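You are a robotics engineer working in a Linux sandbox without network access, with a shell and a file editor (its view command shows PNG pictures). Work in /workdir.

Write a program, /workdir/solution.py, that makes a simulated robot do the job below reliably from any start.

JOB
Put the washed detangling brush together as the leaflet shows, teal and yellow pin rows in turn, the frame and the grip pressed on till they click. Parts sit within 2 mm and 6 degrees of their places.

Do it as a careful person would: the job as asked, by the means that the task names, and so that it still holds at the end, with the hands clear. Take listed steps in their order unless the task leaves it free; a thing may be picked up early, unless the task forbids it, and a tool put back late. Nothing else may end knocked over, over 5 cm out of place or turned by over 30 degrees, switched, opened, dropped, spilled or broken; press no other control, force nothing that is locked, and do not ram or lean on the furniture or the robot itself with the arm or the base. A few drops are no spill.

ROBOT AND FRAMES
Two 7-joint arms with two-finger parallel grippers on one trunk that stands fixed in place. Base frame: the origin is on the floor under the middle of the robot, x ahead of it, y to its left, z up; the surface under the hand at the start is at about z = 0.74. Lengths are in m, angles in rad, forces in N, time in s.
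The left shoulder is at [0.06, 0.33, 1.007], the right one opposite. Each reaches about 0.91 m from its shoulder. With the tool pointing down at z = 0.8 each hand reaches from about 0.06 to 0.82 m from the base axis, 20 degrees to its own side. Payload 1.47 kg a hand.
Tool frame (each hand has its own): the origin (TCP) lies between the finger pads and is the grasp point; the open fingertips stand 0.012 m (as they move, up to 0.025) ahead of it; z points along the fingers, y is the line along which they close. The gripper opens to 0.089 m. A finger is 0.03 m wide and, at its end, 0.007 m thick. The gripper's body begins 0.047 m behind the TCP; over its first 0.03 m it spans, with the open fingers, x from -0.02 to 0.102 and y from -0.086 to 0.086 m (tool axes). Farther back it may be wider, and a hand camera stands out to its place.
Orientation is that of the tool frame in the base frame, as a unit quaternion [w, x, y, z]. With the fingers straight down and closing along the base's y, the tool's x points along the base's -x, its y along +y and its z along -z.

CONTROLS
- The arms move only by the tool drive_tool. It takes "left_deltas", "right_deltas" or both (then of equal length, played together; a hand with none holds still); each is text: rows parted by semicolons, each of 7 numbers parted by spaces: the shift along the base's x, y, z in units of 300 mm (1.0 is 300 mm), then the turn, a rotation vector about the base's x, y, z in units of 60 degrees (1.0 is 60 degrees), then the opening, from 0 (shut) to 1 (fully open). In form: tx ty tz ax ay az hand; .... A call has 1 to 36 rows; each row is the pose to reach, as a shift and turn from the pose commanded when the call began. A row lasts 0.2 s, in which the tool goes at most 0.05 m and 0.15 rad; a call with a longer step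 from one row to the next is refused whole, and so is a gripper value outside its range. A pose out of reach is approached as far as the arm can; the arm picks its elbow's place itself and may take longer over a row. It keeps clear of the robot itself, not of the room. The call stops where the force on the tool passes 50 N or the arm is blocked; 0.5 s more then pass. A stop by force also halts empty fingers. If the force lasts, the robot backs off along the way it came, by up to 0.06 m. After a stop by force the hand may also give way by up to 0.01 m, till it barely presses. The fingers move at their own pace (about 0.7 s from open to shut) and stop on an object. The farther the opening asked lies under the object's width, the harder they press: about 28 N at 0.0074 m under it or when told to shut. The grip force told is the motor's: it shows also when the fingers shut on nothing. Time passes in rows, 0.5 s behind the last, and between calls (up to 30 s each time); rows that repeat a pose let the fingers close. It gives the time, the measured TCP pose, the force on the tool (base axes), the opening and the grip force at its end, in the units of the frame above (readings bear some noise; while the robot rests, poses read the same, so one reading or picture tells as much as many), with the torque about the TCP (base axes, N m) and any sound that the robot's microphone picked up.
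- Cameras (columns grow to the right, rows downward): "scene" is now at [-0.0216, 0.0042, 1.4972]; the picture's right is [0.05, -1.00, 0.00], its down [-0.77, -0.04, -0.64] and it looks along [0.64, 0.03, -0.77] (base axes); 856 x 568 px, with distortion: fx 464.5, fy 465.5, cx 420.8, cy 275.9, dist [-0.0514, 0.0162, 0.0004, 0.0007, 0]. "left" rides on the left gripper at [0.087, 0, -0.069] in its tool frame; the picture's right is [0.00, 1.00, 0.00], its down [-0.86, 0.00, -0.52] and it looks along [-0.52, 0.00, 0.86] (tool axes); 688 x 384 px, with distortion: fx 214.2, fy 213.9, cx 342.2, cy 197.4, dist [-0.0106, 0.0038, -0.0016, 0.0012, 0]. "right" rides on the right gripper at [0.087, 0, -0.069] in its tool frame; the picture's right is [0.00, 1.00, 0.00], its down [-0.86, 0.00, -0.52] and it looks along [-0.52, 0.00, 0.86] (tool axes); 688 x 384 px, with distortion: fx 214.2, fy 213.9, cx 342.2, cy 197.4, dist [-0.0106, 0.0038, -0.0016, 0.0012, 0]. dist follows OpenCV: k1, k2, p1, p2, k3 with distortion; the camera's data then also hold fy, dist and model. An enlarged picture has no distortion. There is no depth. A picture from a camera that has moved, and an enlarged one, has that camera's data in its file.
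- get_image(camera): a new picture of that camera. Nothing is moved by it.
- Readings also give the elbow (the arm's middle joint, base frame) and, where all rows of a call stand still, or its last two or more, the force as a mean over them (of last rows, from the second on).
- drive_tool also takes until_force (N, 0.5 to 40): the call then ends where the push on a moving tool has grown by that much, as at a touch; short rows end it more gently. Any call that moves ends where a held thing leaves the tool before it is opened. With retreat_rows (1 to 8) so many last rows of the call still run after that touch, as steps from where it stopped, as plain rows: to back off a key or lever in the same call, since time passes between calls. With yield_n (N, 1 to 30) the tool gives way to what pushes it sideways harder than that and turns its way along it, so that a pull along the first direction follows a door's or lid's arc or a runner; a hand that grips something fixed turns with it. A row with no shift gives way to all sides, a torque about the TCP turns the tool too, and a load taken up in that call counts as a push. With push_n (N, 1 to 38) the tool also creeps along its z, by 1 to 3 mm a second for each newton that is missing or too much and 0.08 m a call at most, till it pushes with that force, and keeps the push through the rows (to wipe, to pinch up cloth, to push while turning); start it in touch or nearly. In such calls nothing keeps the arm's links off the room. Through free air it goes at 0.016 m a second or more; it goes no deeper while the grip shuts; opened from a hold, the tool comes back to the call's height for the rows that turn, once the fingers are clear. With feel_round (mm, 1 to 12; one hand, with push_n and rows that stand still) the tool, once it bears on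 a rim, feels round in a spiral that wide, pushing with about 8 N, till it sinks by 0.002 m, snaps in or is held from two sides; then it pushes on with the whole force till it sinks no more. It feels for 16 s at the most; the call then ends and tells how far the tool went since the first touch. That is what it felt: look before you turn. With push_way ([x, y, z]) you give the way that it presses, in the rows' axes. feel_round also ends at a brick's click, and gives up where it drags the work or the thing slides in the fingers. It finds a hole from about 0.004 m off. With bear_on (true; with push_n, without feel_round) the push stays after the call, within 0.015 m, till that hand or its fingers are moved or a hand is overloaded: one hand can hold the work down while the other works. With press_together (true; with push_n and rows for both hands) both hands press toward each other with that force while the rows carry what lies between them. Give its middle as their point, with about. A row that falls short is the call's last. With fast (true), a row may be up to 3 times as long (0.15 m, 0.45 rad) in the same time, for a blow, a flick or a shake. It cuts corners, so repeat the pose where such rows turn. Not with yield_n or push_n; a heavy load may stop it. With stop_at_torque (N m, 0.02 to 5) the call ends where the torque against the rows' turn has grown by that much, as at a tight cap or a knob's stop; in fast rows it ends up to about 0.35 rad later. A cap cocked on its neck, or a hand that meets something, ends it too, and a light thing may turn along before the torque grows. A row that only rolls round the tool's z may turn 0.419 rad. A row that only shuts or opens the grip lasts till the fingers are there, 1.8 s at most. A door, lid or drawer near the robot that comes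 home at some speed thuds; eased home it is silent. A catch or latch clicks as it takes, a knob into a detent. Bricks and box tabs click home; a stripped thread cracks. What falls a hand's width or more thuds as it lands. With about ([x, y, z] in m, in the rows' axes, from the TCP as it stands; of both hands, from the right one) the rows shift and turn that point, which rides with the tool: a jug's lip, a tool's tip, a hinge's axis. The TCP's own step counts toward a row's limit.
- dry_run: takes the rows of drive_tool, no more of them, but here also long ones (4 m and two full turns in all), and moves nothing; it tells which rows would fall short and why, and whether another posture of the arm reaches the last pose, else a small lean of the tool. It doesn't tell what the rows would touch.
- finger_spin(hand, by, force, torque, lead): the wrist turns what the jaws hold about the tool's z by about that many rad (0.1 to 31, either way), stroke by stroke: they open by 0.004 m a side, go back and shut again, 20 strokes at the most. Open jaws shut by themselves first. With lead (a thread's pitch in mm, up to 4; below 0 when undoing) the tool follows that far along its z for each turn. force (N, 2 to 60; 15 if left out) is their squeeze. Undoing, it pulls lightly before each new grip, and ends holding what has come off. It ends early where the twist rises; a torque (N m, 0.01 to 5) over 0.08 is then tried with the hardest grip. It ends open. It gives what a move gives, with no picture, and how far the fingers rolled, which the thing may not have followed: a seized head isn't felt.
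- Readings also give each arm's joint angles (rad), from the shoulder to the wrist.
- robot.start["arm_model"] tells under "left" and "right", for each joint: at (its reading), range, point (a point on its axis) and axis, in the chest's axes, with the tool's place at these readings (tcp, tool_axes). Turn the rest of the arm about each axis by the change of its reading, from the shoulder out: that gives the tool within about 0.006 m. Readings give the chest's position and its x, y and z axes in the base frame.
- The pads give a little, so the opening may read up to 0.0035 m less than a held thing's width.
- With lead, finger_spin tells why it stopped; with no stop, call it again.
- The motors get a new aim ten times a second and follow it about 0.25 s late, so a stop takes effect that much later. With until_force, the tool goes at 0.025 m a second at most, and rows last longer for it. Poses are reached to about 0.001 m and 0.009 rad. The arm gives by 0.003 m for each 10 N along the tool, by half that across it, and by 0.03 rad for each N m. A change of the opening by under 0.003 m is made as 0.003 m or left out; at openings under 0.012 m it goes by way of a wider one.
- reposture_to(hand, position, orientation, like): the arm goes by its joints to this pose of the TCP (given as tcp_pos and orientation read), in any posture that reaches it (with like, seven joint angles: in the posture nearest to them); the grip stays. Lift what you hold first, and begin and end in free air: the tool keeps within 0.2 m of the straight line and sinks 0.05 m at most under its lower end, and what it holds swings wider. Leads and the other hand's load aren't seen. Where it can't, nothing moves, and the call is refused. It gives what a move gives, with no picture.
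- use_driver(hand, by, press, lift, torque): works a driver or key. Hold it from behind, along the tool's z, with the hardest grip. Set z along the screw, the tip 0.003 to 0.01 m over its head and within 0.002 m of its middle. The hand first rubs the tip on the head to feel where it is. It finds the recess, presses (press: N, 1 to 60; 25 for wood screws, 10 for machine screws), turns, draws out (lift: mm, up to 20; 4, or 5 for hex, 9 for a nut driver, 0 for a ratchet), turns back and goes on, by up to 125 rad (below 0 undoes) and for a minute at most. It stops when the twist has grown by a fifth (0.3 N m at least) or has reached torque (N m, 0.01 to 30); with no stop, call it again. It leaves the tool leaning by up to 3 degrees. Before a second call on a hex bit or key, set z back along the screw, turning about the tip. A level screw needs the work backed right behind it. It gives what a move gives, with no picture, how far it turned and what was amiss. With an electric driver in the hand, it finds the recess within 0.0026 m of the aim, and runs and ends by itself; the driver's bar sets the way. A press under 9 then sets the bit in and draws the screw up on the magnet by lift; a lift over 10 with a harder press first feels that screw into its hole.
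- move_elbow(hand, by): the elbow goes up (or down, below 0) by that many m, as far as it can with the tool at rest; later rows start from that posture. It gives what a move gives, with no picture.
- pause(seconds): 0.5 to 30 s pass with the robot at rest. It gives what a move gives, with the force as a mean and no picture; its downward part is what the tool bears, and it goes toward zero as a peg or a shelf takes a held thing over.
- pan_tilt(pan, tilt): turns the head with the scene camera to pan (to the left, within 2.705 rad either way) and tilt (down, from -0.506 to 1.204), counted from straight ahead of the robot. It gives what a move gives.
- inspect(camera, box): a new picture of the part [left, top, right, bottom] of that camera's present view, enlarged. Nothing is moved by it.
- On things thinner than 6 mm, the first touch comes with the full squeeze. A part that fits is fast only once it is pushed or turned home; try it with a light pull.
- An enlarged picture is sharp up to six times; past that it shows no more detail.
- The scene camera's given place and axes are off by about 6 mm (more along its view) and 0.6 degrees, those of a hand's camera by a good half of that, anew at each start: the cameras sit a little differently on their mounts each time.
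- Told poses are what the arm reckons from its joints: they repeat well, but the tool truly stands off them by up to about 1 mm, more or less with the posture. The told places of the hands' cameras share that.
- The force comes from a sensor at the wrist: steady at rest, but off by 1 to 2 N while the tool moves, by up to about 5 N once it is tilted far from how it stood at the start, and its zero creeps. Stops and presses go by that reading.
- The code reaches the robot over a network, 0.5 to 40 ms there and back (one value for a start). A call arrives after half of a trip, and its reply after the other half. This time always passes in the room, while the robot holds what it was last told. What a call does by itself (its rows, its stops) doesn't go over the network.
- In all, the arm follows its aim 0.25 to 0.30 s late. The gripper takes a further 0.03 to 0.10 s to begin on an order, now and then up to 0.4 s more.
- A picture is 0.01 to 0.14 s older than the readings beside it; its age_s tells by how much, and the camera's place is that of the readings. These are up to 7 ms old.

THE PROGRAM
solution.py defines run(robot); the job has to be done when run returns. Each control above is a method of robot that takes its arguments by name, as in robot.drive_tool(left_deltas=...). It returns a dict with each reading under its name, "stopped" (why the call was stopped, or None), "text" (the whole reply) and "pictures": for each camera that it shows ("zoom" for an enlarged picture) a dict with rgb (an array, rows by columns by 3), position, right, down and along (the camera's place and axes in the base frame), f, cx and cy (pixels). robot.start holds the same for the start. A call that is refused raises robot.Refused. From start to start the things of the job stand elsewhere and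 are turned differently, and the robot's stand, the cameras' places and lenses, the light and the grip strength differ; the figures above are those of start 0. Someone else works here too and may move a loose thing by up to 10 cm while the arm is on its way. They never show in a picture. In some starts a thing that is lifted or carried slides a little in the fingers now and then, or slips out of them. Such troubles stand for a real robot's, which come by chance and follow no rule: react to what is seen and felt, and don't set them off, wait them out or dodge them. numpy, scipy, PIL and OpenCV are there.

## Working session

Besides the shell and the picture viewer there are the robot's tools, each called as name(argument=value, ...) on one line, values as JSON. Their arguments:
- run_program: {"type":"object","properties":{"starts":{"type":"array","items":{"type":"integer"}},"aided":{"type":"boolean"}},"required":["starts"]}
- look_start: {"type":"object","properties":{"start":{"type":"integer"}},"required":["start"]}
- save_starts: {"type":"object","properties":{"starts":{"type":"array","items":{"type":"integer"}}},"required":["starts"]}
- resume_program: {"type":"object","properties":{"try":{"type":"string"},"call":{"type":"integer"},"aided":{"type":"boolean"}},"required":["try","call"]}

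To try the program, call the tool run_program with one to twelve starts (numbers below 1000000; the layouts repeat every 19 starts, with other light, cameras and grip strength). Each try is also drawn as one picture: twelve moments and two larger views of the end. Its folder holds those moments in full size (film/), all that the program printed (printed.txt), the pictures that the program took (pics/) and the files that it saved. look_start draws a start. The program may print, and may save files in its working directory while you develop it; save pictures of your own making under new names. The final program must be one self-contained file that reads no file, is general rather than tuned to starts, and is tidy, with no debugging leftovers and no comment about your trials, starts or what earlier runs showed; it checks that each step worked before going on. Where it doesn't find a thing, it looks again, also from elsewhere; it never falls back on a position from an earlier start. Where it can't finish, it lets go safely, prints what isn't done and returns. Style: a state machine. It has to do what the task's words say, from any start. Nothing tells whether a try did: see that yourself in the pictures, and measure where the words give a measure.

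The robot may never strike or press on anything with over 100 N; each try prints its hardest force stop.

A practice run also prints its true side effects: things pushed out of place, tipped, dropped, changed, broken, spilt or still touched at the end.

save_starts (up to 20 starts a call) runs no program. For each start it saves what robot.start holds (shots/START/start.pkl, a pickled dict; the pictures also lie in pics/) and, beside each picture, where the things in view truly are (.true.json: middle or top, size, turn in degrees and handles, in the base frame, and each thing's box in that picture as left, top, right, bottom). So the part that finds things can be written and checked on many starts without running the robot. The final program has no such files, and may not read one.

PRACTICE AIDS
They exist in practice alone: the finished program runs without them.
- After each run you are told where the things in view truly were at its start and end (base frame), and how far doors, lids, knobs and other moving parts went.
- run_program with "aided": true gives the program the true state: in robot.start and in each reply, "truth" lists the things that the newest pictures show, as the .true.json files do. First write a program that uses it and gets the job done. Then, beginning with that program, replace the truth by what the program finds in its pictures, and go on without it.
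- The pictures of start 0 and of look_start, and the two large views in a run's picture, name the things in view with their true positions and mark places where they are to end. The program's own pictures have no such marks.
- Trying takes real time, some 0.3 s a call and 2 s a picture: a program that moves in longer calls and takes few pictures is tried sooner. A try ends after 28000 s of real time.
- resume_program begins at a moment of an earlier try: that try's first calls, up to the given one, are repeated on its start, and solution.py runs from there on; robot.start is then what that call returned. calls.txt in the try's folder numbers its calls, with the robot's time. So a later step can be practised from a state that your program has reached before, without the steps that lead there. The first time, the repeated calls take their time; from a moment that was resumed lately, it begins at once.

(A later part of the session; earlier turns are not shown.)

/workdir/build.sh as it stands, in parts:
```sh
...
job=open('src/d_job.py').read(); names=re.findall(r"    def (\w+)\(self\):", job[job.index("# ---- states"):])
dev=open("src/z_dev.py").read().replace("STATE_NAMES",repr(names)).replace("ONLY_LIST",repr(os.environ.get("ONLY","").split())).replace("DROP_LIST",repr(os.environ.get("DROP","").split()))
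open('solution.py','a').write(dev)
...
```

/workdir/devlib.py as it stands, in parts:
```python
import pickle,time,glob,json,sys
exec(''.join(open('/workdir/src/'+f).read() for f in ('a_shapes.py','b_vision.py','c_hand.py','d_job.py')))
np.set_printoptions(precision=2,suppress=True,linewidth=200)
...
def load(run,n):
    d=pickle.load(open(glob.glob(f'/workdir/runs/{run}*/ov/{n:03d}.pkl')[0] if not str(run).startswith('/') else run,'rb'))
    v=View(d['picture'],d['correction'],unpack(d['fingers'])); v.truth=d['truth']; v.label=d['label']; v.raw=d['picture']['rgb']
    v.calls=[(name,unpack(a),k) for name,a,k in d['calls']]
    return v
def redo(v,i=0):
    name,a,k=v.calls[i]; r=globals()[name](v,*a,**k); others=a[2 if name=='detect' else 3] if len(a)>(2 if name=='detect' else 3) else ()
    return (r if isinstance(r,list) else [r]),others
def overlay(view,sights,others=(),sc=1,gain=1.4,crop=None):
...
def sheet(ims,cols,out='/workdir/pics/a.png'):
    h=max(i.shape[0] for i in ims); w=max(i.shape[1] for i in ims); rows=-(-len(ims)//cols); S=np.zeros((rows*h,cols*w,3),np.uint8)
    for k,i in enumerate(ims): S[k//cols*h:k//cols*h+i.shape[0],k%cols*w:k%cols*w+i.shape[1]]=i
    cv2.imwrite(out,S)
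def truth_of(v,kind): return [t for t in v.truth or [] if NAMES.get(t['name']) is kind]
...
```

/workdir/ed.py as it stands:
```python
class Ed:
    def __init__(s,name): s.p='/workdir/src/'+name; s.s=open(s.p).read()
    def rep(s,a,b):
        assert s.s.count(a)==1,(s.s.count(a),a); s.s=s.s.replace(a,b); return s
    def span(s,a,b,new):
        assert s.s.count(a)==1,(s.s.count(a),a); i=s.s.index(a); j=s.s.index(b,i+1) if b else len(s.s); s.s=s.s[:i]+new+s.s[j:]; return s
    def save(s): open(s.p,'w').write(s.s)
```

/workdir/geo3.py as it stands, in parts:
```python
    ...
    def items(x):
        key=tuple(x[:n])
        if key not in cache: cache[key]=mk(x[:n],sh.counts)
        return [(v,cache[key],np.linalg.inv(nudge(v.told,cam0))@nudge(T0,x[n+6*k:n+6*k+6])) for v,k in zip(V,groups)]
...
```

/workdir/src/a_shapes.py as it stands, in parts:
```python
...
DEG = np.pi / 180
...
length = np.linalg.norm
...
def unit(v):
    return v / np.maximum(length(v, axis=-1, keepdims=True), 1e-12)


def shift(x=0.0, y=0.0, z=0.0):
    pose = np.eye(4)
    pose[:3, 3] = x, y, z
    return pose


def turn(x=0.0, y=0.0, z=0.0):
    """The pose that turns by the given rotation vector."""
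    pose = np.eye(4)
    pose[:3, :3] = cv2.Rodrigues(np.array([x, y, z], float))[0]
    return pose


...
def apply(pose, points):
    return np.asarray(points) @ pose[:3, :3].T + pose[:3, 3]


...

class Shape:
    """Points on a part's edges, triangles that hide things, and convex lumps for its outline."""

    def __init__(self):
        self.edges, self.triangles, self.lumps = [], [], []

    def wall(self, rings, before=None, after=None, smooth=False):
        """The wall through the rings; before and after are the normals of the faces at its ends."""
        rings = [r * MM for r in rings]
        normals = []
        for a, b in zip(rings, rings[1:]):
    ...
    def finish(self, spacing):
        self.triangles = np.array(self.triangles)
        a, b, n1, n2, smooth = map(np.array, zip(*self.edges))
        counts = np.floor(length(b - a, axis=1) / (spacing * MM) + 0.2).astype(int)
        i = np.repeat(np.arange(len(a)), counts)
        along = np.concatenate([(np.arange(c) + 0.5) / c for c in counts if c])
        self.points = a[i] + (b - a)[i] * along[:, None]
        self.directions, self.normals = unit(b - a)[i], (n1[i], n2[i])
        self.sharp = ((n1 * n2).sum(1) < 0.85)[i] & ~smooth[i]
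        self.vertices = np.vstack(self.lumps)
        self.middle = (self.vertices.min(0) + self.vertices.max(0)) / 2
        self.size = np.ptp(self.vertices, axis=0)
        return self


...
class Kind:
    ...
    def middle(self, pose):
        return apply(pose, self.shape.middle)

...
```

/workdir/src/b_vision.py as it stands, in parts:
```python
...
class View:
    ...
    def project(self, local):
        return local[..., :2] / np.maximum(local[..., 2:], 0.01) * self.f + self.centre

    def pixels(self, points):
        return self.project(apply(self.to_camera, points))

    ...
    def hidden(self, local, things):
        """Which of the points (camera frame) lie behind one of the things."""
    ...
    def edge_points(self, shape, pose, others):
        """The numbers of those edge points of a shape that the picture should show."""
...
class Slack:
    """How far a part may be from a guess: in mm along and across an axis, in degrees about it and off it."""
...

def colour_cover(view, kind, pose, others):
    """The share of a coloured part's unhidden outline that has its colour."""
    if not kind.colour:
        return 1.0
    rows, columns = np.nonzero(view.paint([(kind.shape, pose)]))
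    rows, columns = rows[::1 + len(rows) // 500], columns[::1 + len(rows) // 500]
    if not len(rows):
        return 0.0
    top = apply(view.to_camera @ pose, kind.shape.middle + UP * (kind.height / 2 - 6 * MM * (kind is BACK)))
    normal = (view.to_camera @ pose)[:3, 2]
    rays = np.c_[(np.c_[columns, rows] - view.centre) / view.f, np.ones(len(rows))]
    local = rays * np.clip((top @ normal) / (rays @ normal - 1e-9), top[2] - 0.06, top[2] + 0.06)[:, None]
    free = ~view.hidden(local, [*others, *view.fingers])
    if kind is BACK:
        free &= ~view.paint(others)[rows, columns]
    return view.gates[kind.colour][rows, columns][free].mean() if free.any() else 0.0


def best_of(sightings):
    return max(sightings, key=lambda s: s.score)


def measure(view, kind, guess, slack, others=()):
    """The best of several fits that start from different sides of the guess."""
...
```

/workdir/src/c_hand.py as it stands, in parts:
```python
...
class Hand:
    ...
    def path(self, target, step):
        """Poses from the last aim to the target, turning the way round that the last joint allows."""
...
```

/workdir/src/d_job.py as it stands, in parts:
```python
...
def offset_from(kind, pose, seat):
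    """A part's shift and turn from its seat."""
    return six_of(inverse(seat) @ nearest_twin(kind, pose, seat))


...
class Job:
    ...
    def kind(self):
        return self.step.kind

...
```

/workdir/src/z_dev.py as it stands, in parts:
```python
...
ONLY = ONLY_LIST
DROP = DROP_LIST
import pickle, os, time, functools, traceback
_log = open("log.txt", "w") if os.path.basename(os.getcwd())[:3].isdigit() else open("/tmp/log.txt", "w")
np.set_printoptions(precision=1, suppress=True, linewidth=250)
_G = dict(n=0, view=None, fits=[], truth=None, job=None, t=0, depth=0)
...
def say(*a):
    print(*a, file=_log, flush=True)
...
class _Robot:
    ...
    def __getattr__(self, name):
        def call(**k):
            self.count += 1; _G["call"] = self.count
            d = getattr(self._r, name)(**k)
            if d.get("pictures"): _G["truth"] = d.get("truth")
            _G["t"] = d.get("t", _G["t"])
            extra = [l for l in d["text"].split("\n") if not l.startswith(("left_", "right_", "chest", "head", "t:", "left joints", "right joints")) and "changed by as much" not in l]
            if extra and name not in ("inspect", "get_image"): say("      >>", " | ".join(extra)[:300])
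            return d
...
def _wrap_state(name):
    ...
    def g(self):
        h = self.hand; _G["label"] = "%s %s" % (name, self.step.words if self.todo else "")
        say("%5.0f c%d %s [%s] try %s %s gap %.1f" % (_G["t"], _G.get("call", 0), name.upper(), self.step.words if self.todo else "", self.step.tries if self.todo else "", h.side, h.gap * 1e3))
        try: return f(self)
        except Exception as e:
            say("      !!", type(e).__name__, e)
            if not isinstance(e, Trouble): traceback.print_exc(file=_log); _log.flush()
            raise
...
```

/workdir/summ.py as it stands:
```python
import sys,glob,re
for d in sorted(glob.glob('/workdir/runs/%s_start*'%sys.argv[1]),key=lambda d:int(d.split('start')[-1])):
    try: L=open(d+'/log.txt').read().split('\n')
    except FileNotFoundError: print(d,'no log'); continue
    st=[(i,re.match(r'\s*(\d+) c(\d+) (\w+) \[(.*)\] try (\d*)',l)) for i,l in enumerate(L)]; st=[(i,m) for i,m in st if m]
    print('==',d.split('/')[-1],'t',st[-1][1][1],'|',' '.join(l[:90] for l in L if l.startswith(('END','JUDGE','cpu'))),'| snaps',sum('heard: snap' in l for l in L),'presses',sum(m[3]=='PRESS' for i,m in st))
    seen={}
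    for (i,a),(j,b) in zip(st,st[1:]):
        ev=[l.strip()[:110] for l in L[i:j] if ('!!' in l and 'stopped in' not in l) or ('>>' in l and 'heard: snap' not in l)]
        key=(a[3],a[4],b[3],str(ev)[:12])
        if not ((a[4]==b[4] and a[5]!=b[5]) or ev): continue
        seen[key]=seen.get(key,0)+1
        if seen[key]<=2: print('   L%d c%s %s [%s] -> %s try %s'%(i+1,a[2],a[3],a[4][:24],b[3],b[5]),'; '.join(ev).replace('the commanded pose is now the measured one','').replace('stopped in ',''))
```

```bash
cd /workdir; python3 summ.py 018 | cut -c1-200 | head -50; grep -n -E "CHECK|measure" runs/018_start6/log.txt | sed -n 1,5p >/dev/null; awk '/CHECK/{c=1} /PRESS|FIND/{c=0} c' runs/018_start6/log.txt | head -60 | cut -c1-150
```

```text
== 018_start2 t 696 | JUDGE ['frame pressed on off [-0.1  0.7  1. ] tilt 0'] END todo [] cpu 128 | snaps 2 presses 12
   L203 c246 CHECK [yellow pin row in slot 4] -> FIND try 1 
   L300 c387 LAY_DOWN [grip pressed in] -> FIND try 1 
== 018_start6 t 2255 | JUDGE ['teal pin row in slot 3 off [ -0.5 -25.4  -1. ] tilt 0', 'yellow pin row in slot 6  END todo ['teal pin row in slot 1', 'teal pin row in slot 3', 'yellow pin row in slot 
   L95 c140 CHECK [teal pin row in slot 3] -> FIND try 1 
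   L118 c177 LET_GO [teal pin row in slot 5] -> FIND try 1 >> row 3 (right hand): the held thing left the tool; 
   L243 c344 PICK [teal pin row in slot 3] -> PICK try 4 
   L296 c424 CHECK [teal pin row in slot 3] -> FIND try 5 
   L331 c464 INSERT [yellow pin row in slot 2] -> RECOVER try 1 >> stops so far: 1, the hardest at 50 N | row 2 (right hand): the force on the tool passed its limi
   L334 c466 RECOVER [yellow pin row in slot 2] -> CARRY try 1 >> stops so far: 1, the hardest at 50 N
   L337 c467 ALIGN [yellow pin row in slot 2] -> INSERT try 1 >> stops so far: 1, the hardest at 50 N; >> stops so far: 1, the hardest at 50 N; >> stops so far: 1, the hardest at 50 N; >> stops so far
   L348 c473 INSERT [yellow pin row in slot 2] -> CHECK try 1 >> stops so far: 1, the hardest at 50 N; >> stops so far: 1, the hardest at 50 N; >> stops so far: 1, the hardest at 50 N; >> stops so far
   L357 c480 CHECK [yellow pin row in slot 2] -> FIND try 1 >> stops so far: 1, the hardest at 50 N; >> stops so far: 1, the hardest at 50 N; >> stops so far: 1, the hardest at 50 N; >> stops so far: 
   L384 c495 FIND [teal pin row in slot 1] -> PICK try 1 >> stops so far: 1, the hardest at 50 N; >> stops so far: 1, the hardest at 50 N; >> stops so far: 1, the hardest at 50 N; >> stops so far: 1, 
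   L400 c513 PICK [teal pin row in slot 1] -> CARRY try 1 >> stops so far: 1, the hardest at 50 N; >> stops so far: 1, the hardest at 50 N; >> stops so far: 1, the hardest at 50 N; >> stops so far: 1,
   L412 c521 ALIGN [teal pin row in slot 1] -> RECOVER try 2 >> stops so far: 1, the hardest at 50 N; >> stops so far: 1, the hardest at 50 N; >> stops so far: 1, the hardest at 50 N; >> stops so far:
   L421 c526 RECOVER [teal pin row in slot 1] -> CARRY try 2 >> stops so far: 1, the hardest at 50 N
   L424 c527 ALIGN [teal pin row in slot 1] -> RECOVER try 3 >> stops so far: 1, the hardest at 50 N; >> stops so far: 1, the hardest at 50 N; >> stops so far: 1, the hardest at 50 N; >> stops so far:
   L434 c533 RECOVER [teal pin row in slot 1] -> LAY_DOWN try 3 >> stops so far: 1, the hardest at 50 N
   L436 c534 LAY_DOWN [teal pin row in slot 1] -> FIND try 4 >> stops so far: 1, the hardest at 50 N; >> stops so far: 1, the hardest at 50 N; >> stops so far: 1, the hardest at 50 N; >> stops so far:
   L445 c541 FIND [teal pin row in slot 1] -> PICK try 4 >> stops so far: 1, the hardest at 50 N; >> stops so far: 1, the hardest at 50 N; >> stops so far: 1, the hardest at 50 N; >> stops so far: 1, 
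   L454 c551 PICK [teal pin row in slot 1] -> CARRY try 4 >> stops so far: 1, the hardest at 50 N; >> stops so far: 1, the hardest at 50 N; >> stops so far: 1, the hardest at 50 N; >> stops so far: 1,
   L466 c559 ALIGN [teal pin row in slot 1] -> INSERT try 4 >> stops so far: 1, the hardest at 50 N; >> stops so far: 1, the hardest at 50 N; >> stops so far: 1, the hardest at 50 N; >> stops so far: 
   L477 c565 INSERT [teal pin row in slot 1] -> CHECK try 4 >> stops so far: 1, the hardest at 50 N; >> stops so far: 1, the hardest at 50 N; >> stops so far: 1, the hardest at 50 N; >> stops so far: 
   L483 c569 CHECK [teal pin row in slot 1] -> PRESS try 4 >> stops so far: 1, the hardest at 50 N; >> stops so far: 1, the hardest at 50 N; >> stops so far: 1, the hardest at 50 N
   L493 c573 FIND [teal pin row in slot 3] -> PICK try 5 >> stops so far: 1, the hardest at 50 N; >> stops so far: 1, the hardest at 50 N; >> stops so far: 1, the hardest at 50 N; >> stops so far: 1, 
   L502 c583 PICK [teal pin row in slot 3] -> CARRY try 5 >> stops so far: 1, the hardest at 50 N; >> stops so far: 1, the hardest at 50 N; >> stops so far: 1, the hardest at 50 N; >> stops so far: 1,
   L514 c591 HAND_OVER [teal pin row in slot 3] -> CARRY try 5 >> stops so far: 1, the hardest at 50 N; >> stops so far: 1, the hardest at 50 N; >> stops so far: 1, the hardest at 50 N; >> stops so fa
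   L531 c605 ALIGN [teal pin row in slot 3] -> INSERT try 5 >> stops so far: 1, the hardest at 50 N; >> stops so far: 1, the hardest at 50 N; >> stops so far: 1, the hardest at 50 N
   L541 c610 INSERT [teal pin row in slot 3] -> LAY_DOWN try 5 >> stops so far: 1, the hardest at 50 N; >> stops so far: 1, the hardest at 50 N; >> stops so far: 1, the hardest at 50 N; >> stops so fa
   L548 c615 LAY_DOWN [teal pin row in slot 3] -> RECOVER try 6 >> stops so far: 1, the hardest at 50 N; >> left hand out of reach, approached as far as the arm can: row 3 (row 3: joint 1 at its end (
   L554 c619 RECOVER [teal pin row in slot 3] -> LAY_DOWN try 6 >> stops so far: 1, the hardest at 50 N
   L556 c620 LAY_DOWN [teal pin row in slot 3] -> RECOVER try 7 >> left hand out of reach, approached as far as the arm can: row 1 (row 1: joint 1 at its end (1 is at the sho; >> left hand out of reac
   L561 c623 RECOVER [teal pin row in slot 3] -> CARRY try 7 >> stops so far: 1, the hardest at 50 N
   L564 c624 ALIGN [teal pin row in slot 3] -> INSERT try 7 >> stops so far: 1, the hardest at 50 N; >> stops so far: 1, the hardest at 50 N; >> stops so far: 1, the hardest at 50 N
   L574 c629 INSERT [teal pin row in slot 3] -> CHECK try 7 >> stops so far: 1, the hardest at 50 N; >> stops so far: 1, the hardest at 50 N; >> stops so far: 1, the hardest at 50 N; >> stops so far: 
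   L582 c635 CHECK [teal pin row in slot 3] -> PRESS try 7 >> stops so far: 1, the hardest at 50 N; >> stops so far: 1, the hardest at 50 N; >> stops so far: 1, the hardest at 50 N; >> stops so far: 1
   L607 c650 PICK [yellow pin row in slot 2] -> CARRY try 1 >> stops so far: 1, the hardest at 50 N; >> stops so far: 1, the hardest at 50 N; >> stops so far: 1, the hardest at 50 N; >> stops so far: 
   L623 c661 ALIGN [yellow pin row in slot 2] -> INSERT try 1 >> stops so far: 1, the hardest at 50 N; >> stops so far: 1, the hardest at 50 N; >> stops so far: 1, the hardest at 50 N; >> stops so far
   L636 c669 INSERT [yellow pin row in slot 2] -> RECOVER try 2 >> stops so far: 1, the hardest at 50 N; >> stops so far: 2, the hardest at 53 N | row 3 (right hand): the force on the tool passed its 
   L640 c671 RECOVER [yellow pin row in slot 2] -> CARRY try 2 >> stops so far: 2, the hardest at 53 N
   L659 c681 RECOVER [yellow pin row in slot 2] -> LAY_DOWN try 3 >> stops so far: 2, the hardest at 53 N
   L661 c682 LAY_DOWN [yellow pin row in slot 2] -> FIND try 4 >> stops so far: 2, the hardest at 53 N; >> stops so far: 2, the hardest at 53 N; >> stops so far: 2, the hardest at 53 N; >> stops so fa
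   L670 c689 FIND [yellow pin row in slot 2] -> PICK try 4 >> stops so far: 2, the hardest at 53 N; >> stops so far: 2, the hardest at 53 N; >> stops so far: 2, the hardest at 53 N; >> stops so far: 2
   L679 c699 PICK [yellow pin row in slot 2] -> CARRY try 4 >> stops so far: 2, the hardest at 53 N; >> stops so far: 2, the hardest at 53 N; >> stops so far: 2, the hardest at 53 N; >> stops so far: 
   L702 c713 INSERT [yellow pin row in slot 2] -> ALIGN try 5 >> stops so far: 2, the hardest at 53 N; >> stops so far: 2, the hardest at 53 N; >> stops so far: 2, the hardest at 53 N
   L721 c723 RECOVER [yellow pin row in slot 2] -> LAY_DOWN try 6 >> stops so far: 3, the hardest at 53 N
   L723 c724 LAY_DOWN [yellow pin row in slot 2] -> FIND try 7 >> stops so far: 3, the hardest at 53 N; >> stops so far: 3, the hardest at 53 N; >> stops so far: 3, the hardest at 53 N; >> stops so fa
   L732 c731 FIND [yellow pin row in slot 2] -> PICK try 7 >> stops so far: 3, the hardest at 53 N; >> stops so far: 3, the hardest at 53 N; >> stops so far: 3, the hardest at 53 N; >> stops so far: 3
   L772 c759 ALIGN [yellow pin row in slot 2] -> RECOVER try 9 >> stops so far: 4, the hardest at 53 N; >> stops so far: 4, the hardest at 53 N; >> stops so far: 4, the hardest at 53 N; >> stops so fa
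  140 c88 CHECK [pad in the back] try 0 left gap 59.6
      v25 measure brush back [382.9  48.1 746.7] y89.6 l0.2 s0.70 c1.00 err [ 0.9 -0.9 -1.3] tilt 0
      v25 measure slotted pad [382.5  -5.3 753.5] y89.6 l0.3 s0.86 c1.00 err [ 1.5 -1.3  0.5] tilt 0
  182 c117 CHECK [teal pin row in slot 1] try 0 right gap 7.9
      v33 measure brush back [380.8  48.5 747.3] y89.9 l0.1 s0.67 c1.00 err [-0.2 -0.5 -0.7] tilt 0
      v33 measure teal pin row [380.9 -43.7 765.9] y179.5 l2.0 s0.54 c0.76 err [-0.1 -0.7 -1.1] tilt 0
  212 c140 CHECK [teal pin row in slot 3] try 0 right gap 7.9
      v38 measure brush back [380.8  48.5 747.2] y90.0 l0.1 s0.63 c1.00 err [-0.2 -0.5 -0.8] tilt 0
      v38 measure teal pin row [380.8 -17.4 765.8] y179.0 l3.4 s0.34 c0.78 err [-0.2 -0.4 -1.2] tilt 0 BAD
      v38 measure teal pin row [381.  -43.7 765.6] y179.4 l1.9 s0.53 c0.78 err [ 0.  -0.7 -1.4] tilt 0
      v39 measure brush back [382.   48.4 747.8] y89.6 l0.1 s0.58 c1.00 err [ 1.  -0.6 -0.2] tilt 0
      v39 measure teal pin row [382.  -18.8 767. ] y179.2 l2.2 s0.38 c0.78 err [ 1.  -1.8  0. ] tilt 0 BAD
      v40 measure brush back [381.3  48.3 747.7] y89.6 l0.1 s0.71 c1.00 err [ 0.3 -0.7 -0.3] tilt 0
      v40 measure teal pin row [380.7 -17.8 766. ] y179.9 l3.1 s0.41 c0.78 err [-0.3 -0.8 -1. ] tilt 0 BAD
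  311 c208 CHECK [teal pin row in slot 5] try 1 right gap 7.9
      v55 measure brush back [381.   48.7 747.2] y90.0 l0.1 s0.65 c1.00 err [-1.  -0.3 -0.8] tilt 0
      v55 measure teal pin row [381.6   9.  765.8] y-179.9 l3.1 s0.49 c0.82 err [-0.4  0.  -1.2] tilt 0
      v55 measure teal pin row [381.6 -43.6 765.5] y179.5 l1.9 s0.51 c0.75 err [ 0.6 -0.6 -1.5] tilt 0
      v55 measure teal pin row [381.3 -17.4 765.5] y179.1 l3.3 s0.35 c0.78 err [ 0.3 -0.4 -1.5] tilt 0 BAD
      v56 measure brush back [381.7  48.3 747.7] y89.7 l0.1 s0.54 c1.00 err [-0.3 -0.7 -0.3] tilt 0
      v56 measure teal pin row [381.7 -18.5 766.6] y179.8 l3.1 s0.37 c0.78 err [ 0.7 -1.5 -0.4] tilt 0 BAD
      v57 measure brush back [381.4  48.8 747.4] y89.7 l0.2 s0.69 c0.98 err [-0.6 -0.2 -0.6] tilt 0
      v57 measure teal pin row [381.3 -17.1 765.8] y179.9 l3.2 s0.41 c0.80 err [ 0.3 -0.1 -1.2] tilt 0 BAD
  368 c246 CHECK [teal pin row in slot 3] try 2 right gap 7.9
      v64 measure brush back [381.   49.4 747.1] y89.9 l0.1 s0.62 c1.00 err [-1.  -0.6 -0.9] tilt 0
      v64 measure teal pin row [381.4 -17.  765.5] y179.4 l2.8 s0.37 c0.79 err [-0.6 -1.  -1.5] tilt 0 BAD
      v64 measure teal pin row [381.2 -43.1 765.6] y179.5 l1.8 s0.56 c0.77 err [ 0.2 -1.1 -1.4] tilt 0
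      v64 measure teal pin row [381.7   9.4 765.8] y-179.9 l3.5 s0.45 c0.81 err [-0.3 -0.6 -1.2] tilt 0
      v65 measure brush back [381.4  49.5 747.6] y89.6 l0.1 s0.55 c1.00 err [-0.6 -0.5 -0.4] tilt 0
      v65 measure teal pin row [381.7 -17.5 766.5] y-179.9 l3.1 s0.35 c0.76 err [-0.3 -1.5 -0.5] tilt 0 BAD
      v65 measure teal pin row [381.7   8.7 766. ] y-179.9 l2.6 s0.37 c0.73 err [-0.3 -1.3 -1. ] tilt 0 BAD
      v66 measure brush back [381.5  49.4 747.6] y89.6 l0.2 s0.67 c0.98 err [-0.5 -0.6 -0.4] tilt 0
      v66 measure teal pin row [381.4 -16.4 766.5] y-179.8 l2.5 s0.47 c0.80 err [-0.6 -0.4 -0.5] tilt 0
      v66 measure teal pin row [381.2   9.7 766.7] y179.6 l2.9 s0.49 c0.81 err [-0.8 -0.3 -0.3] tilt 0
  417 c281 CHECK [teal pin row in slot 7] try 0 right gap 7.9
      v73 measure brush back [381.3  49.3 747.1] y90.0 l0.1 s0.64 c1.00 err [-0.7 -0.7 -0.9] tilt 0
      v73 measure teal pin row [382.5  35.3 766.1] y179.8 l4.0 s0.50 c0.84 err [ 0.5 -0.7 -0.9] tilt 0
      v73 measure teal pin row [381.7 -43.3 766. ] y179.5 l1.7 s0.57 c0.76 err [ 0.7 -1.3 -1. ] tilt 0
      v73 measure teal pin row [382.1   9.1 766.1] y-179.9 l3.5 s0.47 c0.81 err [ 0.1  0.1 -0.9] tilt 0
      v73 measure teal pin row [382.  -17.1 766. ] y179.5 l2.6 s0.41 c0.80 err [-0.  -1.1 -1. ] tilt 0 BAD
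      v74 measure brush back [381.2  49.7 747.5] y89.7 l0.2 s0.55 c0.99 err [-0.8 -0.3 -0.5] tilt 0
      v74 measure teal pin row [381.8  34.9 765.6] y180.0 l4.0 s0.48 c0.71 err [-0.2 -1.1 -1.4] tilt 0
      v74 measure teal pin row [381.4 -17.4 766.1] y-179.8 l3.1 s0.31 c0.78 err [-0.6 -1.4 -0.9] tilt 0 BAD
      v75 measure brush back [381.8  49.6 747.9] y89.6 l0.1 s0.65 c0.98 err [-0.2 -0.4 -0.1] tilt 0
      v75 measure teal pin row [381.6 -16.4 767.2] y-180.0 l2.6 s0.48 c0.79 err [-0.4 -0.4  0.2] tilt 0
  475 c321 CHECK [yellow pin row in slot 2] try 0 right gap 7.9
      v83 measure brush back [381.5  49.3 747.1] y89.9 l0.1 s0.64 c1.00 err [-0.5 -0.7 -0.9] tilt 0
      v83 measure yellow pin row [381.2 -29.8 762.5] y-180.0 l4.3 s0.27 c0.60 err [ 0.2 -0.8 -0.5] tilt 0 BAD
      v83 measure teal pin row [381.5 -43.  765.7] y179.3 l1.3 s0.48 c0.68 err [ 0.5 -1.  -1.3] tilt 0
      v83 measure teal pin row [382.2   9.5 765.9] y-179.6 l4.0 s0.50 c0.82 err [ 0.2 -0.5 -1.1] tilt 0
      v83 measure teal pin row [381.3 -16.6 766. ] y179.5 l3.4 s0.31 c0.79 err [ 0.3 -0.6 -1. ] tilt 0 BAD
      v83 measure teal pin row [381.5  35.1 765.8] y179.8 l0.9 s0.46 c0.99 err [-0.5 -0.9 -1.2] tilt 0
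      v84 measure brush back [381.   49.6 747.8] y89.7 l0.2 s0.56 c0.99 err [-1.  -0.4 -0.2] tilt 0
      v84 measure yellow pin row [380.6 -29.8 763.7] y-179.7 l0.8 s0.41 c0.88 err [-0.4 -0.8  0.7] tilt 0 BAD
      v84 measure teal pin row [381.4   8.9 766.4] y179.9 l3.5 s0.36 c0.72 err [-0.6 -1.1 -0.6] tilt 0 BAD
      v84 measure teal pin row [380.5 -17.4 767. ] y179.8 l2.5 s0.34 c0.76 err [-0.5 -1.4 -0. ] tilt 0 BAD
      v85 measure brush back [381.8  49.3 747.4] y89.6 l0.2 s0.76 c0.97 err [-0.2 -0.7 -0.6] tilt 0
      v85 measure yellow pin row [381.5 -30.2 762.8] y-179.6 l0.7 s0.31 c0.66 err [ 0.5 -1.2 -0.2] tilt 0 BAD
      v85 measure teal pin row [381.7   9.6 766.3] y179.6 l2.9 s0.47 c0.80 err [-0.3 -0.4 -0.7] tilt 0
      v85 measure teal pin row [380.9 -16.7 765.7] y-179.9 l4.0 s0.35 c0.77 err [-0.1 -0.7 -1.3] tilt 0 BAD
```

View /workdir/runs/018_start2/film.png

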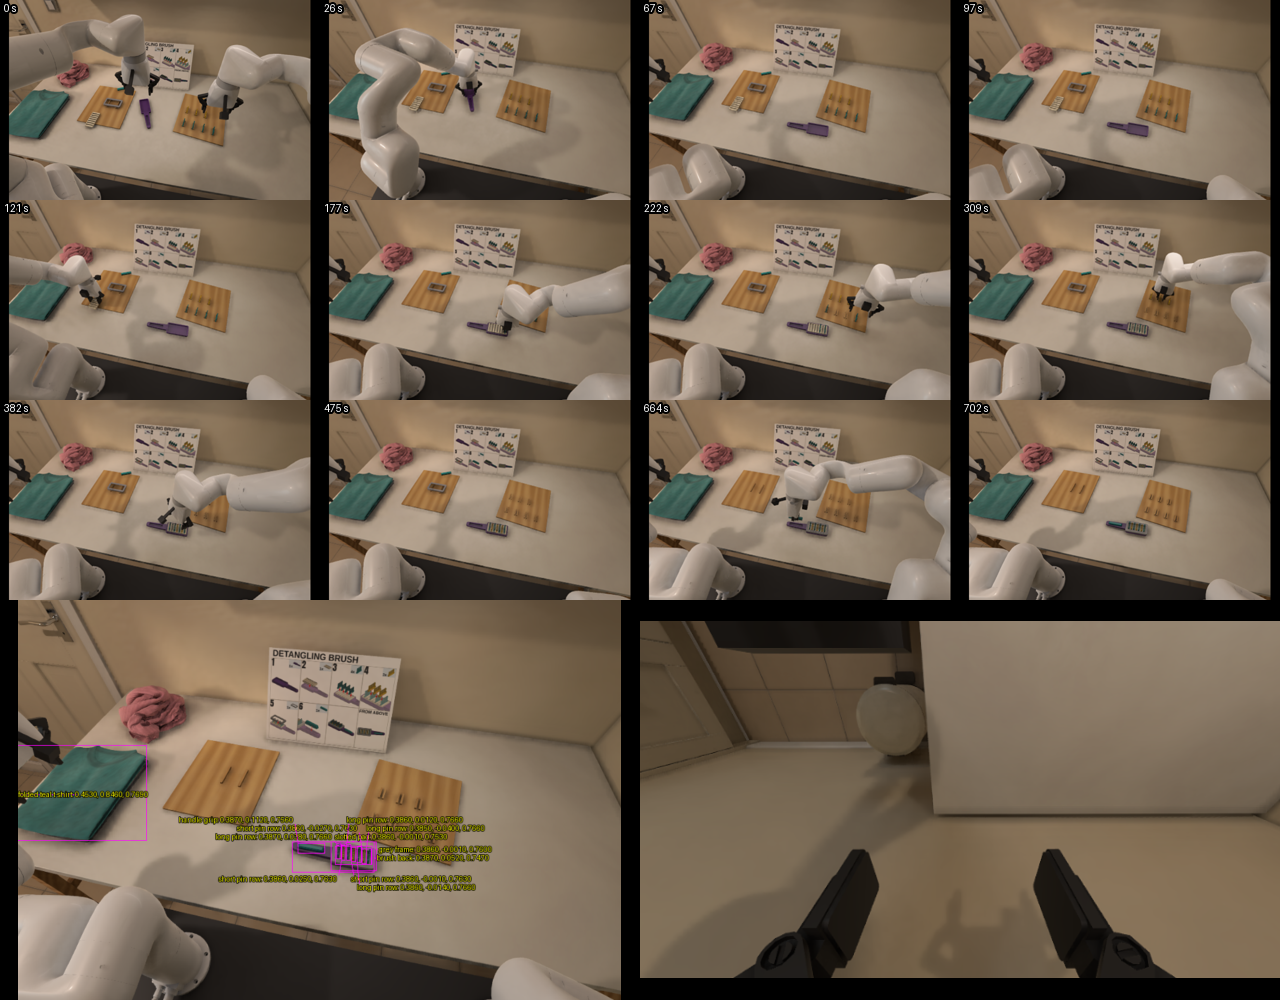

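```bash
cd /workdir; python3 - <<'E'
from ed import Ed
e=Ed('z_dev.py')
e.rep('''and "changed by as much" not in l]''','''and "changed by as much" not in l and not l.startswith("stops so far")]''')
e.rep('''        try: return f(self)
''','''        if _G["t"] > CAP and name not in ("let_go",): say("      !! time cap"); return None
        try: return f(self)
''')
e.rep("DROP = DROP_LIST\n","DROP = DROP_LIST\nCAP = 1700 if DROP else 1100\n")
e.save()
from devlib import *
ims=[]
for n in (73,83):
    v=load('018_start6',n); S=[]
    im=None
    for i in range(1,len(v.calls)):
        s,o=redo(v,i)
        if im is None: im=overlay(v,[],sc=2,gain=1.6)
        P=s[0].kind.shape.points[v.edge_points(s[0].kind.shape,s[0].pose,o)]
        if i in (1,4):
          for u in v.pixels(apply(s[0].pose,P)): cv2.circle(im,tuple(int(a) for a in ((u+0.5)*2-0.5)*16),12,(0,0,255),-1,cv2.LINE_AA,4)
    ims.append(im); print(v.size)
sheet([i[50:-100,100:-100] for i in ims],2)
E
```

```text
[688 382]
[688 382]
```

View /workdir/pics/a.png

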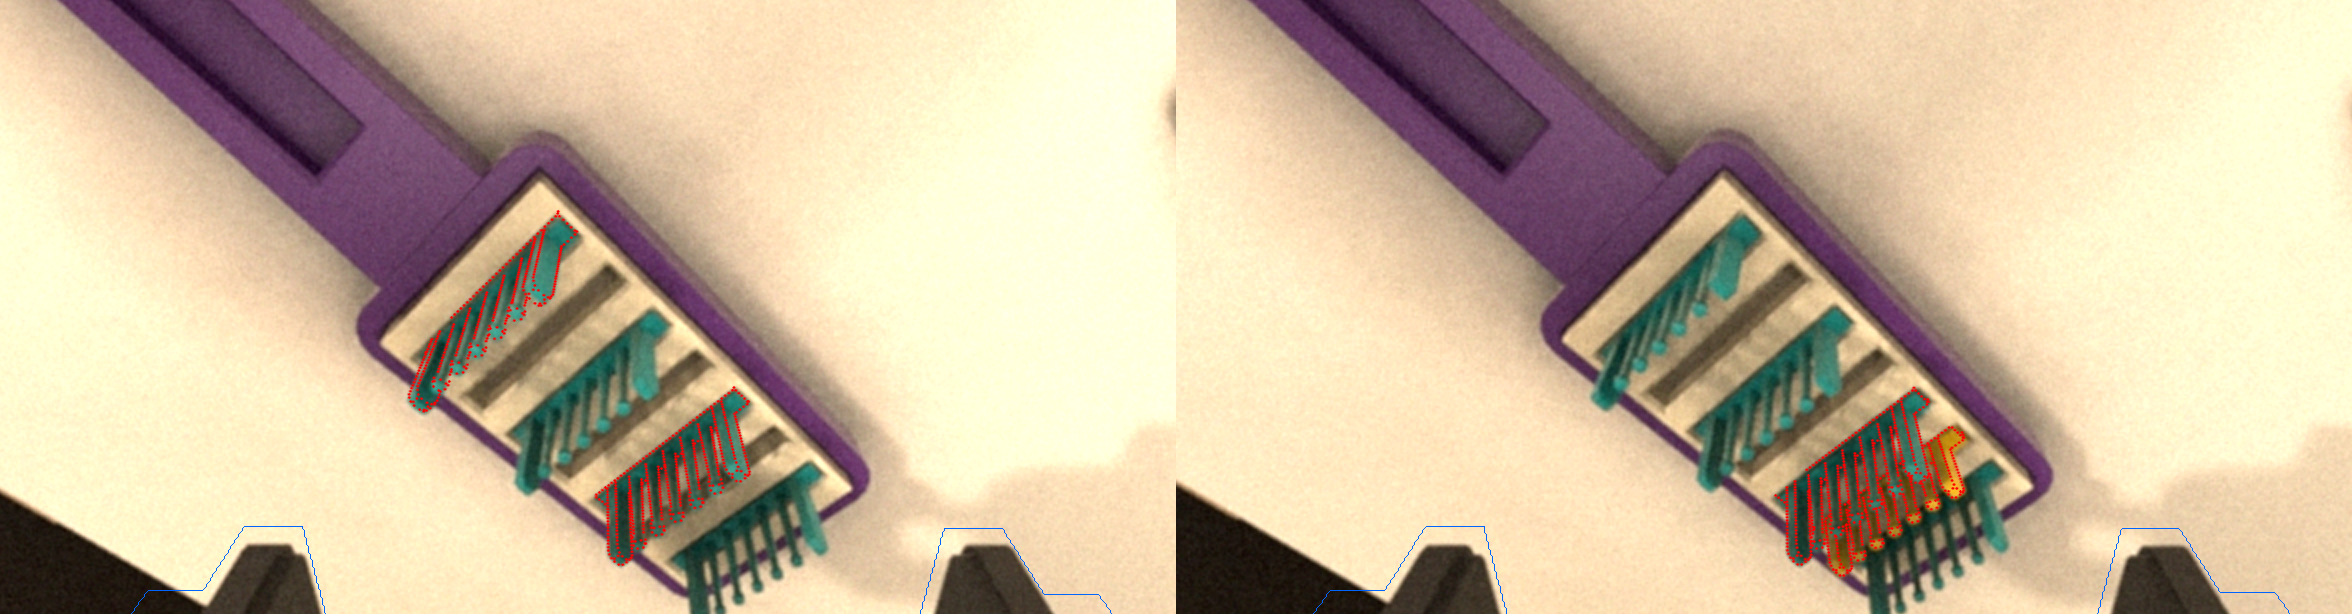

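```bash
cd /workdir; python3 - <<'E'
from ed import Ed
e=Ed('a_shapes.py')
e.rep('''        self.vertices = np.vstack(self.lumps)
''','''        self.skin, self.skin_normals = spread_over(self.triangles, 500)
        self.vertices = np.vstack(self.lumps)
''')
e.rep('''class Shape:
    """Points on a part's edges, triangles that hide things, and convex lumps for its outline."""
''','''def spread_over(triangles, count):
    """So many points spread evenly over the triangles, and the normals there."""
    a, b, c = triangles.transpose(1, 0, 2)
    normals, k = np.cross(b - a, c - a), np.arange(count) + 0.5
    areas = np.cumsum(length(normals, axis=1))
    i = np.searchsorted(areas, k / count * areas[-1])
    out, side = np.sqrt(k * 0.7549 % 1)[:, None], (k * 0.5698 % 1)[:, None]
    return a[i] + out * (b - a + 0 * c)[i] + out * side * (c - b)[i], unit(normals)[i]


class Shape:
    """Points on a part's edges and on its skin, triangles that hide things, and convex lumps for its outline."""
'''.replace(" + 0 * c",""))
e.save()
e=Ed('b_vision.py')
e.span("def colour_cover(view","def best_of",'''def colour_cover(view, kind, pose, others):
    """The share of what should show of a coloured part that has its colour."""
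    if not kind.colour:
        return 1.0
    to_camera = view.to_camera @ pose
    local = apply(to_camera, kind.shape.skin)
    facing = -((kind.shape.skin_normals @ to_camera[:3, :3].T) * unit(local)).sum(1)
    u = view.project(local).round().astype(int)
    shown = np.flatnonzero((facing > 0.1) & (u >= 0).all(1) & (u < view.size).all(1))
    shown = shown[~view.hidden(local[shown], [(kind.shape, pose), *others, *view.fingers])]
    if len(shown) < 10:
        return 0.0
    return np.average(view.gates[kind.colour][u[shown, 1], u[shown, 0]], weights=facing[shown])


''')
e.save()
E
cat > t7.py <<'E'
from devlib import *
import os,sys
R={}
def add(k,s,P):
    o=offset_from(s.kind,s.pose,P); R.setdefault((s.kind.name[:4],k),[]).append((s.support,s.cover,length(o[:2])*1e3,o[2]*1e3,length(o[3:])/DEG))
S=Slack(3,0.7,1.5,2.5)
for f in sorted(glob.glob('runs/018_start%s/ov/*.pkl'%sys.argv[1])):
    if sys.argv[1]=='6' and int(f[-7:-4])>85: break
    d=pickle.load(open(f,'rb'))
    if not (d['label'].startswith('check') and 'row' in d['label']): continue
    v=load(os.path.abspath(f),0)
    for i,(name,a,k) in enumerate(v.calls[1:]):
        kind,seat,_,others=a
        add('true',measure(v,kind,seat,S,others),seat)
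        if i: continue
        for tag,P in (('8up',shift(z=-0.007)@seat),('lean',seat@turn(x=.45)),('lean',seat@turn(x=-.45)),('slope',seat@shift(z=-.004)@turn(y=.19)),('side',seat@shift(y=.005)),('side',seat@shift(y=-.005))):
            add(tag,measure(v,kind,P,S,others),P)
        for y in (-0.026,0.026):
            P=seat@shift(y=y); T=[t['centre'] for t in truth_of(v,kind)]
            if length(T-kind.middle(P),axis=1).min()>0.01 and abs(P[1,3]-others[1][1][1,3])<0.042: add('missing',measure(v,kind,P,S,others+[(kind.shape,seat)]),P)
np.set_printoptions(precision=2)
for k,a in sorted(R.items()):
    a=np.array(a,float); ok=(a[:,2]<2)&(abs(a[:,3])<3)&(a[:,4]<6); print(k,len(a),'min',a.min(0),'max',a.max(0),'near',ok.mean().round(2),'cover of near',np.sort(a[ok,1])[[0,ok.sum()//2,-1]] if ok.any() else '')
E
(python3 t7.py 2 > /tmp/a.txt & python3 t7.py 6 > /tmp/b.txt; wait); cat /tmp/a.txt /tmp/b.txt
```

```text
('teal', '8up') 4 min [ 0.3   1.    0.36 -2.53  0.7 ] max [0.44 1.   1.87 1.92 4.51] near 1.0 cover of near [1. 1. 1.]
('teal', 'lean') 8 min [ 0.09  0.19  0.37 -4.42  0.64] max [0.38 0.82 2.56 2.37 7.45] near 0.62 cover of near [0.51 0.67 0.76]
('teal', 'missing') 3 min [0. 0. 0. 0. 0.] max [0. 0. 0. 0. 0.] near 1.0 cover of near [0. 0. 0.]
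('teal', 'side') 8 min [ 0.21  0.47  0.12 -5.22  0.79] max [0.54 0.84 1.1  1.2  3.31] near 0.88 cover of near [0.47 0.77 0.84]
('teal', 'slope') 4 min [ 0.26  0.91  0.61 -3.89  1.27] max [0.38 0.99 1.9  1.69 5.28] near 0.75 cover of near [0.91 0.97 0.99]
('teal', 'true') 23 min [ 0.48  0.96  0.24 -0.28  0.15] max [0.62 1.   2.14 0.97 3.97] near 0.96 cover of near [0.96 1.   1.  ]
('yell', '8up') 8 min [ 0.13  0.92  0.07 -1.34  1.02] max [0.37 1.   0.54 6.88 1.9 ] near 0.88 cover of near [0.92 0.98 1.  ]
('yell', 'lean') 16 min [ 0.09  0.18  0.25 -3.75  0.31] max [0.35 1.   2.48 2.71 5.68] near 0.69 cover of near [0.18 0.54 0.72]
('yell', 'missing') 5 min [0. 0. 0. 0. 0.] max [0. 0. 0. 0. 0.] near 1.0 cover of near [0. 0. 0.]
('yell', 'side') 16 min [ 0.13  0.4   0.17 -5.96  0.89] max [0.25 0.88 1.98 2.24 3.92] near 0.81 cover of near [0.4  0.64 0.82]
('yell', 'slope') 8 min [ 0.14  0.89  0.19 -1.39  0.59] max [0.53 1.   1.21 2.84 9.16] near 0.75 cover of near [0.89 0.92 0.99]
('yell', 'true') 13 min [0.3  0.97 0.11 0.21 0.48] max [0.62 1.   1.6  1.01 3.44] near 1.0 cover of near [0.97 0.99 1.  ]
('teal', '8up') 13 min [ 0.24  0.94  0.05 -3.77  0.44] max [0.49 1.   0.89 2.25 2.58] near 0.85 cover of near [0.94 1.   1.  ]
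('teal', 'lean') 26 min [ 0.09  0.21  0.16 -4.46  0.21] max [0.36 0.85 2.65 2.65 8.04] near 0.69 cover of near [0.34 0.73 0.85]
('teal', 'missing') 5 min [0. 0. 0. 0. 0.] max [0. 0. 0. 0. 0.] near 1.0 cover of near [0. 0. 0.]
('teal', 'side') 26 min [ 0.16  0.39  0.1  -3.7   0.78] max [0.43 0.89 2.   4.92 4.08] near 0.81 cover of near [0.39 0.7  0.87]
('teal', 'slope') 13 min [ 0.19  0.79  0.3  -2.76  1.2 ] max [0.41 0.98 3.13 3.62 8.3 ] near 0.69 cover of near [0.79 0.92 0.98]
('teal', 'true') 32 min [ 0.31  0.92  0.15 -2.15  1.25] max [0.57 1.   2.48 0.44 3.5 ] near 0.91 cover of near [0.92 1.   1.  ]
('yell', '8up') 3 min [ 0.12  0.88  0.17 -2.54  0.57] max [0.21 0.96 0.34 1.19 1.41] near 1.0 cover of near [0.88 0.92 0.96]
('yell', 'lean') 6 min [ 0.04  0.52  0.45 -1.8   0.29] max [0.32 0.88 3.15 1.54 6.87] near 0.67 cover of near [0.52 0.59 0.62]
('yell', 'missing') 3 min [ 0.  0.  0. -0.  0.] max [0. 0. 0. 0. 0.] near 1.0 cover of near [0. 0. 0.]
('yell', 'side') 6 min [ 0.11  0.4   0.07 -3.11  0.48] max [0.24 0.73 0.93 0.4  2.02] near 0.83 cover of near [0.4  0.43 0.73]
('yell', 'slope') 3 min [ 0.14  0.76  0.45 -1.79  3.29] max [0.31 0.97 2.46 1.88 4.9 ] near 0.67 cover of near [0.76 0.97 0.97]
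('yell', 'true') 3 min [0.26 0.88 0.03 0.16 0.9 ] max [0.41 0.99 0.63 0.28 1.15] near 1.0 cover of near [0.88 0.9  0.99]
```

```bash
cd /workdir; grep -v "stops so far: [0-9]*, the hardest at [0-9]* N$" runs/018_start6/log.txt > /tmp/l.txt; sed -n '104,135p' /tmp/l.txt | cut -c1-160; echo ...; sed -n '312,350p' /tmp/l.txt | cut -c1-160
```

```text
      v43 examine teal pin row [381.2 -17.6 766.5] y179.1 l1.8 s0.38 c0.86 err [ 0.2 -0.6 -0.5] tilt 0 BAD
  242 c163 PICK [teal pin row in slot 3] try 1 right gap 88.4
  242 c163 PRESS [teal pin row in slot 3] try 1 right gap 88.4
  242 c163 NEXT_STEP [teal pin row in slot 3] try 1 right gap 88.4
  242 c163 FIND [teal pin row in slot 5] try 0 right gap 88.4
      v46 detect teal pin row [ 560.4 -136.3  763.7] y-3.0 l0.6 s0.56 c0.89 err [ 0.4 -0.3  0.7] tilt 0
      v46 detect teal pin row [563.  -81.4 763.4] y-3.1 l0.7 s0.41 c0.97 err [-0.  -0.4  0.4] tilt 0 BAD
  257 c170 PICK [teal pin row in slot 5] try 0 right gap 88.4
      grasp right upright w5 room 9.0 pitch 0 held [ 8.  -0.  43.6] awk 0.0 way 0/2235
      v47 detect teal pin row [ 564.2 -137.   773.1] y-2.6 l0.9 s0.55 c0.90 err [ 4.2 -1.  10.1] tilt 0
      v47 detect teal pin row [562.3 -81.9 763.6] y-2.8 l0.5 s0.50 c0.83 err [-0.7 -0.9  0.6] tilt 0
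      grasp right upright w5 room 9.0 pitch 0 held [ 8.  -0.  43.6] awk 0.0 way 0/2235
      v48 measure teal pin row [ 564.1 -137.1  773.2] y-2.8 l1.8 s0.61 c0.89 err [ 4.1 -1.1 10.2] tilt 0
      feel right 6N -> False left [0.  0.8 0.1] f [-0.3 -0.2  0. ] gap 22.9
  269 c177 LET_GO [teal pin row in slot 5] try 0 right gap 0.0
      >> stopped in row 3 (right hand): the held thing left the tool; the commanded pose is now the measured one
  272 c180 FIND [teal pin row in slot 5] try 1 right gap 4.0
      v51 examine teal pin row [ 559.9 -137.5  762.8] y176.6 l2.0 s0.40 c0.88 err [-0.1 -1.5 -0.2] tilt 0 BAD
  282 c190 PICK [teal pin row in slot 5] try 1 right gap 88.9
      grasp right upright w5 room 9.0 pitch 0 held [ 8.   0.  43.6] awk 0.0 way 0/2226
      v52 measure teal pin row [ 559.3 -137.2  762.9] y176.6 l1.8 s0.34 c0.94 err [-0.7 -1.2 -0.1] tilt 0 BAD
      feel right 6N -> False left [ 0.2  0.3 -0.3] f [-0.1  0.   0. ] gap 22.9
  298 c198 CARRY [teal pin row in slot 5] try 1 right gap 4.4
  298 c198 ALIGN [teal pin row in slot 5] try 1 right gap 4.4
      v53 measure teal pin row [381.3   7.7 804.3] y179.7 l0.7 s0.89 c0.98 err [-0.7 -0.3 -0.7] tilt 1
      v53 measure teal pin row [382.1   7.8 806.8] y179.6 l2.1 s0.87 c0.99 err [ 0.1 -0.2  1.8] tilt 1
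      v53 measure slotted pad [381.4  -5.  754.3] y89.8 l0.0 s0.69 c1.00 err [ 0.4 -1.   1.3] tilt 0
      v54 measure teal pin row [381.    8.2 780.2] y179.8 l0.7 s0.89 c0.99 err [-1.  -0.8 -0.8] tilt 1
      v54 measure teal pin row [380.8   8.2 779.9] y179.8 l0.7 s0.89 c1.00 err [-1.2 -0.8 -1.1] tilt 1
      v54 measure slotted pad [381.4  -4.8 754.7] y89.8 l0.0 s0.73 c1.00 err [ 0.4 -0.8  1.7] tilt 0
  304 c204 INSERT [teal pin row in slot 5] try 1 right gap 4.4
      feel right 8N -> False left [-0.3  0.3  0.6] f [-0.6 -0.2  2.3] gap 4.4
...
  674 c447 PICK [teal pin row in slot 3] try 5 right gap 88.4
  674 c447 PRESS [teal pin row in slot 3] try 5 right gap 88.4
  674 c447 NEXT_STEP [teal pin row in slot 3] try 5 right gap 88.4
  674 c447 FIND [yellow pin row in slot 2] try 0 right gap 88.4
  674 c447 PICK [yellow pin row in slot 2] try 0 right gap 88.4
      grasp right upright w5 room 9.0 pitch 0 held [ 8.  -0.  40.8] awk 0.0 way 0/0
      v112 detect yellow pin row [ 660.2 -143.1  761.1] y-3.2 l0.8 s0.63 c0.99 err [ 0.2 -1.1  1.1] tilt 0
      v112 detect yellow pin row [ 657.1 -197.9  761. ] y-2.9 l0.8 s0.56 c0.90 err [ 1.1 -0.9  1. ] tilt 0
      grasp right upright w5 room 9.0 pitch 0 held [ 8.  -0.  40.8] awk 0.0 way 0/0
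      v113 measure yellow pin row [ 660.2 -143.   761.3] y-3.1 l0.8 s0.68 c0.98 err [ 0.2 -1.   1.3] tilt 0
      feel right 6N -> False left [ 0.1  0.2 -0.5] f [-0.5  0.1 -0.1] gap 22.4
  693 c456 CARRY [yellow pin row in slot 2] try 0 right gap 4.4
  693 c456 ALIGN [yellow pin row in slot 2] try 0 right gap 4.4
      v114 measure yellow pin row [379.4 -28.8 801.3] y-0.6 l1.7 s0.72 c0.98 err [ 1.4 -0.8  1.3] tilt 3
      v114 measure yellow pin row [381.1 -28.9 807.2] y-0.2 l5.4 s0.78 c0.96 err [ 3.1 -0.9  7.2] tilt 3
      v114 measure slotted pad [379.2  -2.  754.1] y89.6 l0.1 s0.71 c1.00 err [ 0.2 -1.   1.1] tilt 0
      v115 measure yellow pin row [379.9 -27.6 777.4] y-0.6 l1.9 s0.41 c1.00 err [ 0.9 -1.6 -8.6] tilt 1 BAD
      v115 measure yellow pin row [383.4 -26.3 783.8] y-0.5 l8.3 s0.56 c0.93 err [ 4.4 -0.3 -2.2] tilt 1
      v115 measure slotted pad [379.1  -2.1 754.3] y89.5 l0.2 s0.72 c1.00 err [ 0.1 -1.1  1.3] tilt 0
  700 c464 INSERT [yellow pin row in slot 2] try 0 right gap 4.4
      >> stops so far: 1, the hardest at 50 N | stopped in row 2 (right hand): the force on the tool passed its limit at 50 N (the readings are from after the s
      !! Trouble stopped in row 2 (right hand): the force on the tool passed its limit at 50 N (the readings are from after the stop); the commanded pose is now
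  704 c466 RECOVER [yellow pin row in slot 2] try 1 right gap 4.8
  705 c467 CARRY [yellow pin row in slot 2] try 1 right gap 4.8
  705 c467 ALIGN [yellow pin row in slot 2] try 1 right gap 4.8
      v116 measure yellow pin row [379.6 -28.3 801.9] y0.4 l1.4 s0.34 c0.94 err [  3.6  -0.3 -13.1] tilt 1 BAD
      v116 measure yellow pin row [383.6 -28.5 808.1] y-1.6 l10.1 s0.50 c0.92 err [ 7.6 -0.5 -6.9] tilt 1
      v116 measure slotted pad [379.5  -2.4 754.3] y89.1 l0.1 s0.74 c1.00 err [ 0.5 -0.4  1.3] tilt 0
      v117 measure yellow pin row [375.2 -28.7 772.8] y-0.6 l10.0 s0.54 c1.00 err [-2.8 -0.7  9.8] tilt 0
      v117 measure yellow pin row [375.2 -28.6 771.7] y-1.1 l4.9 s0.55 c1.00 err [-2.8 -0.6  8.7] tilt 0
      v117 measure slotted pad [378.9  -3.3 754. ] y89.0 l0.2 s0.73 c1.00 err [-0.1 -1.3  1. ] tilt 0
  709 c473 INSERT [yellow pin row in slot 2] try 1 right gap 4.8
      feel right 8N -> False left [0.5 0.4 1.4] f [-6.   1.2 23.7] gap 4.8
  718 c480 CHECK [yellow pin row in slot 2] try 1 right gap 7.9
      v118 measure brush back [380.8  47.7 746.7] y89.9 l0.1 s0.56 c0.98 err [-0.2 -0.3 -1.3] tilt 0
      v118 measure yellow pin row [381.4 -31.8 761.3] y179.6 l3.8 s0.21 c0.52 err [ 1.4 -0.8 -1.7] tilt 0 BAD
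      v118 measure teal pin row [381.2 -45.1 765. ] y179.7 l2.3 s0.17 c0.22 err [ 0.2 -1.1 -2. ] tilt 0 BAD
      v118 measure teal pin row [381.4  33.6 765.5] y179.7 l3.0 s0.53 c0.85 err [ 0.4 -0.4 -1.5] tilt 0
      v118 measure teal pin row [380.9   7.4 765.9] y179.8 l2.8 s0.45 c0.82 err [ 0.9 -0.6 -1.1] tilt 0
```

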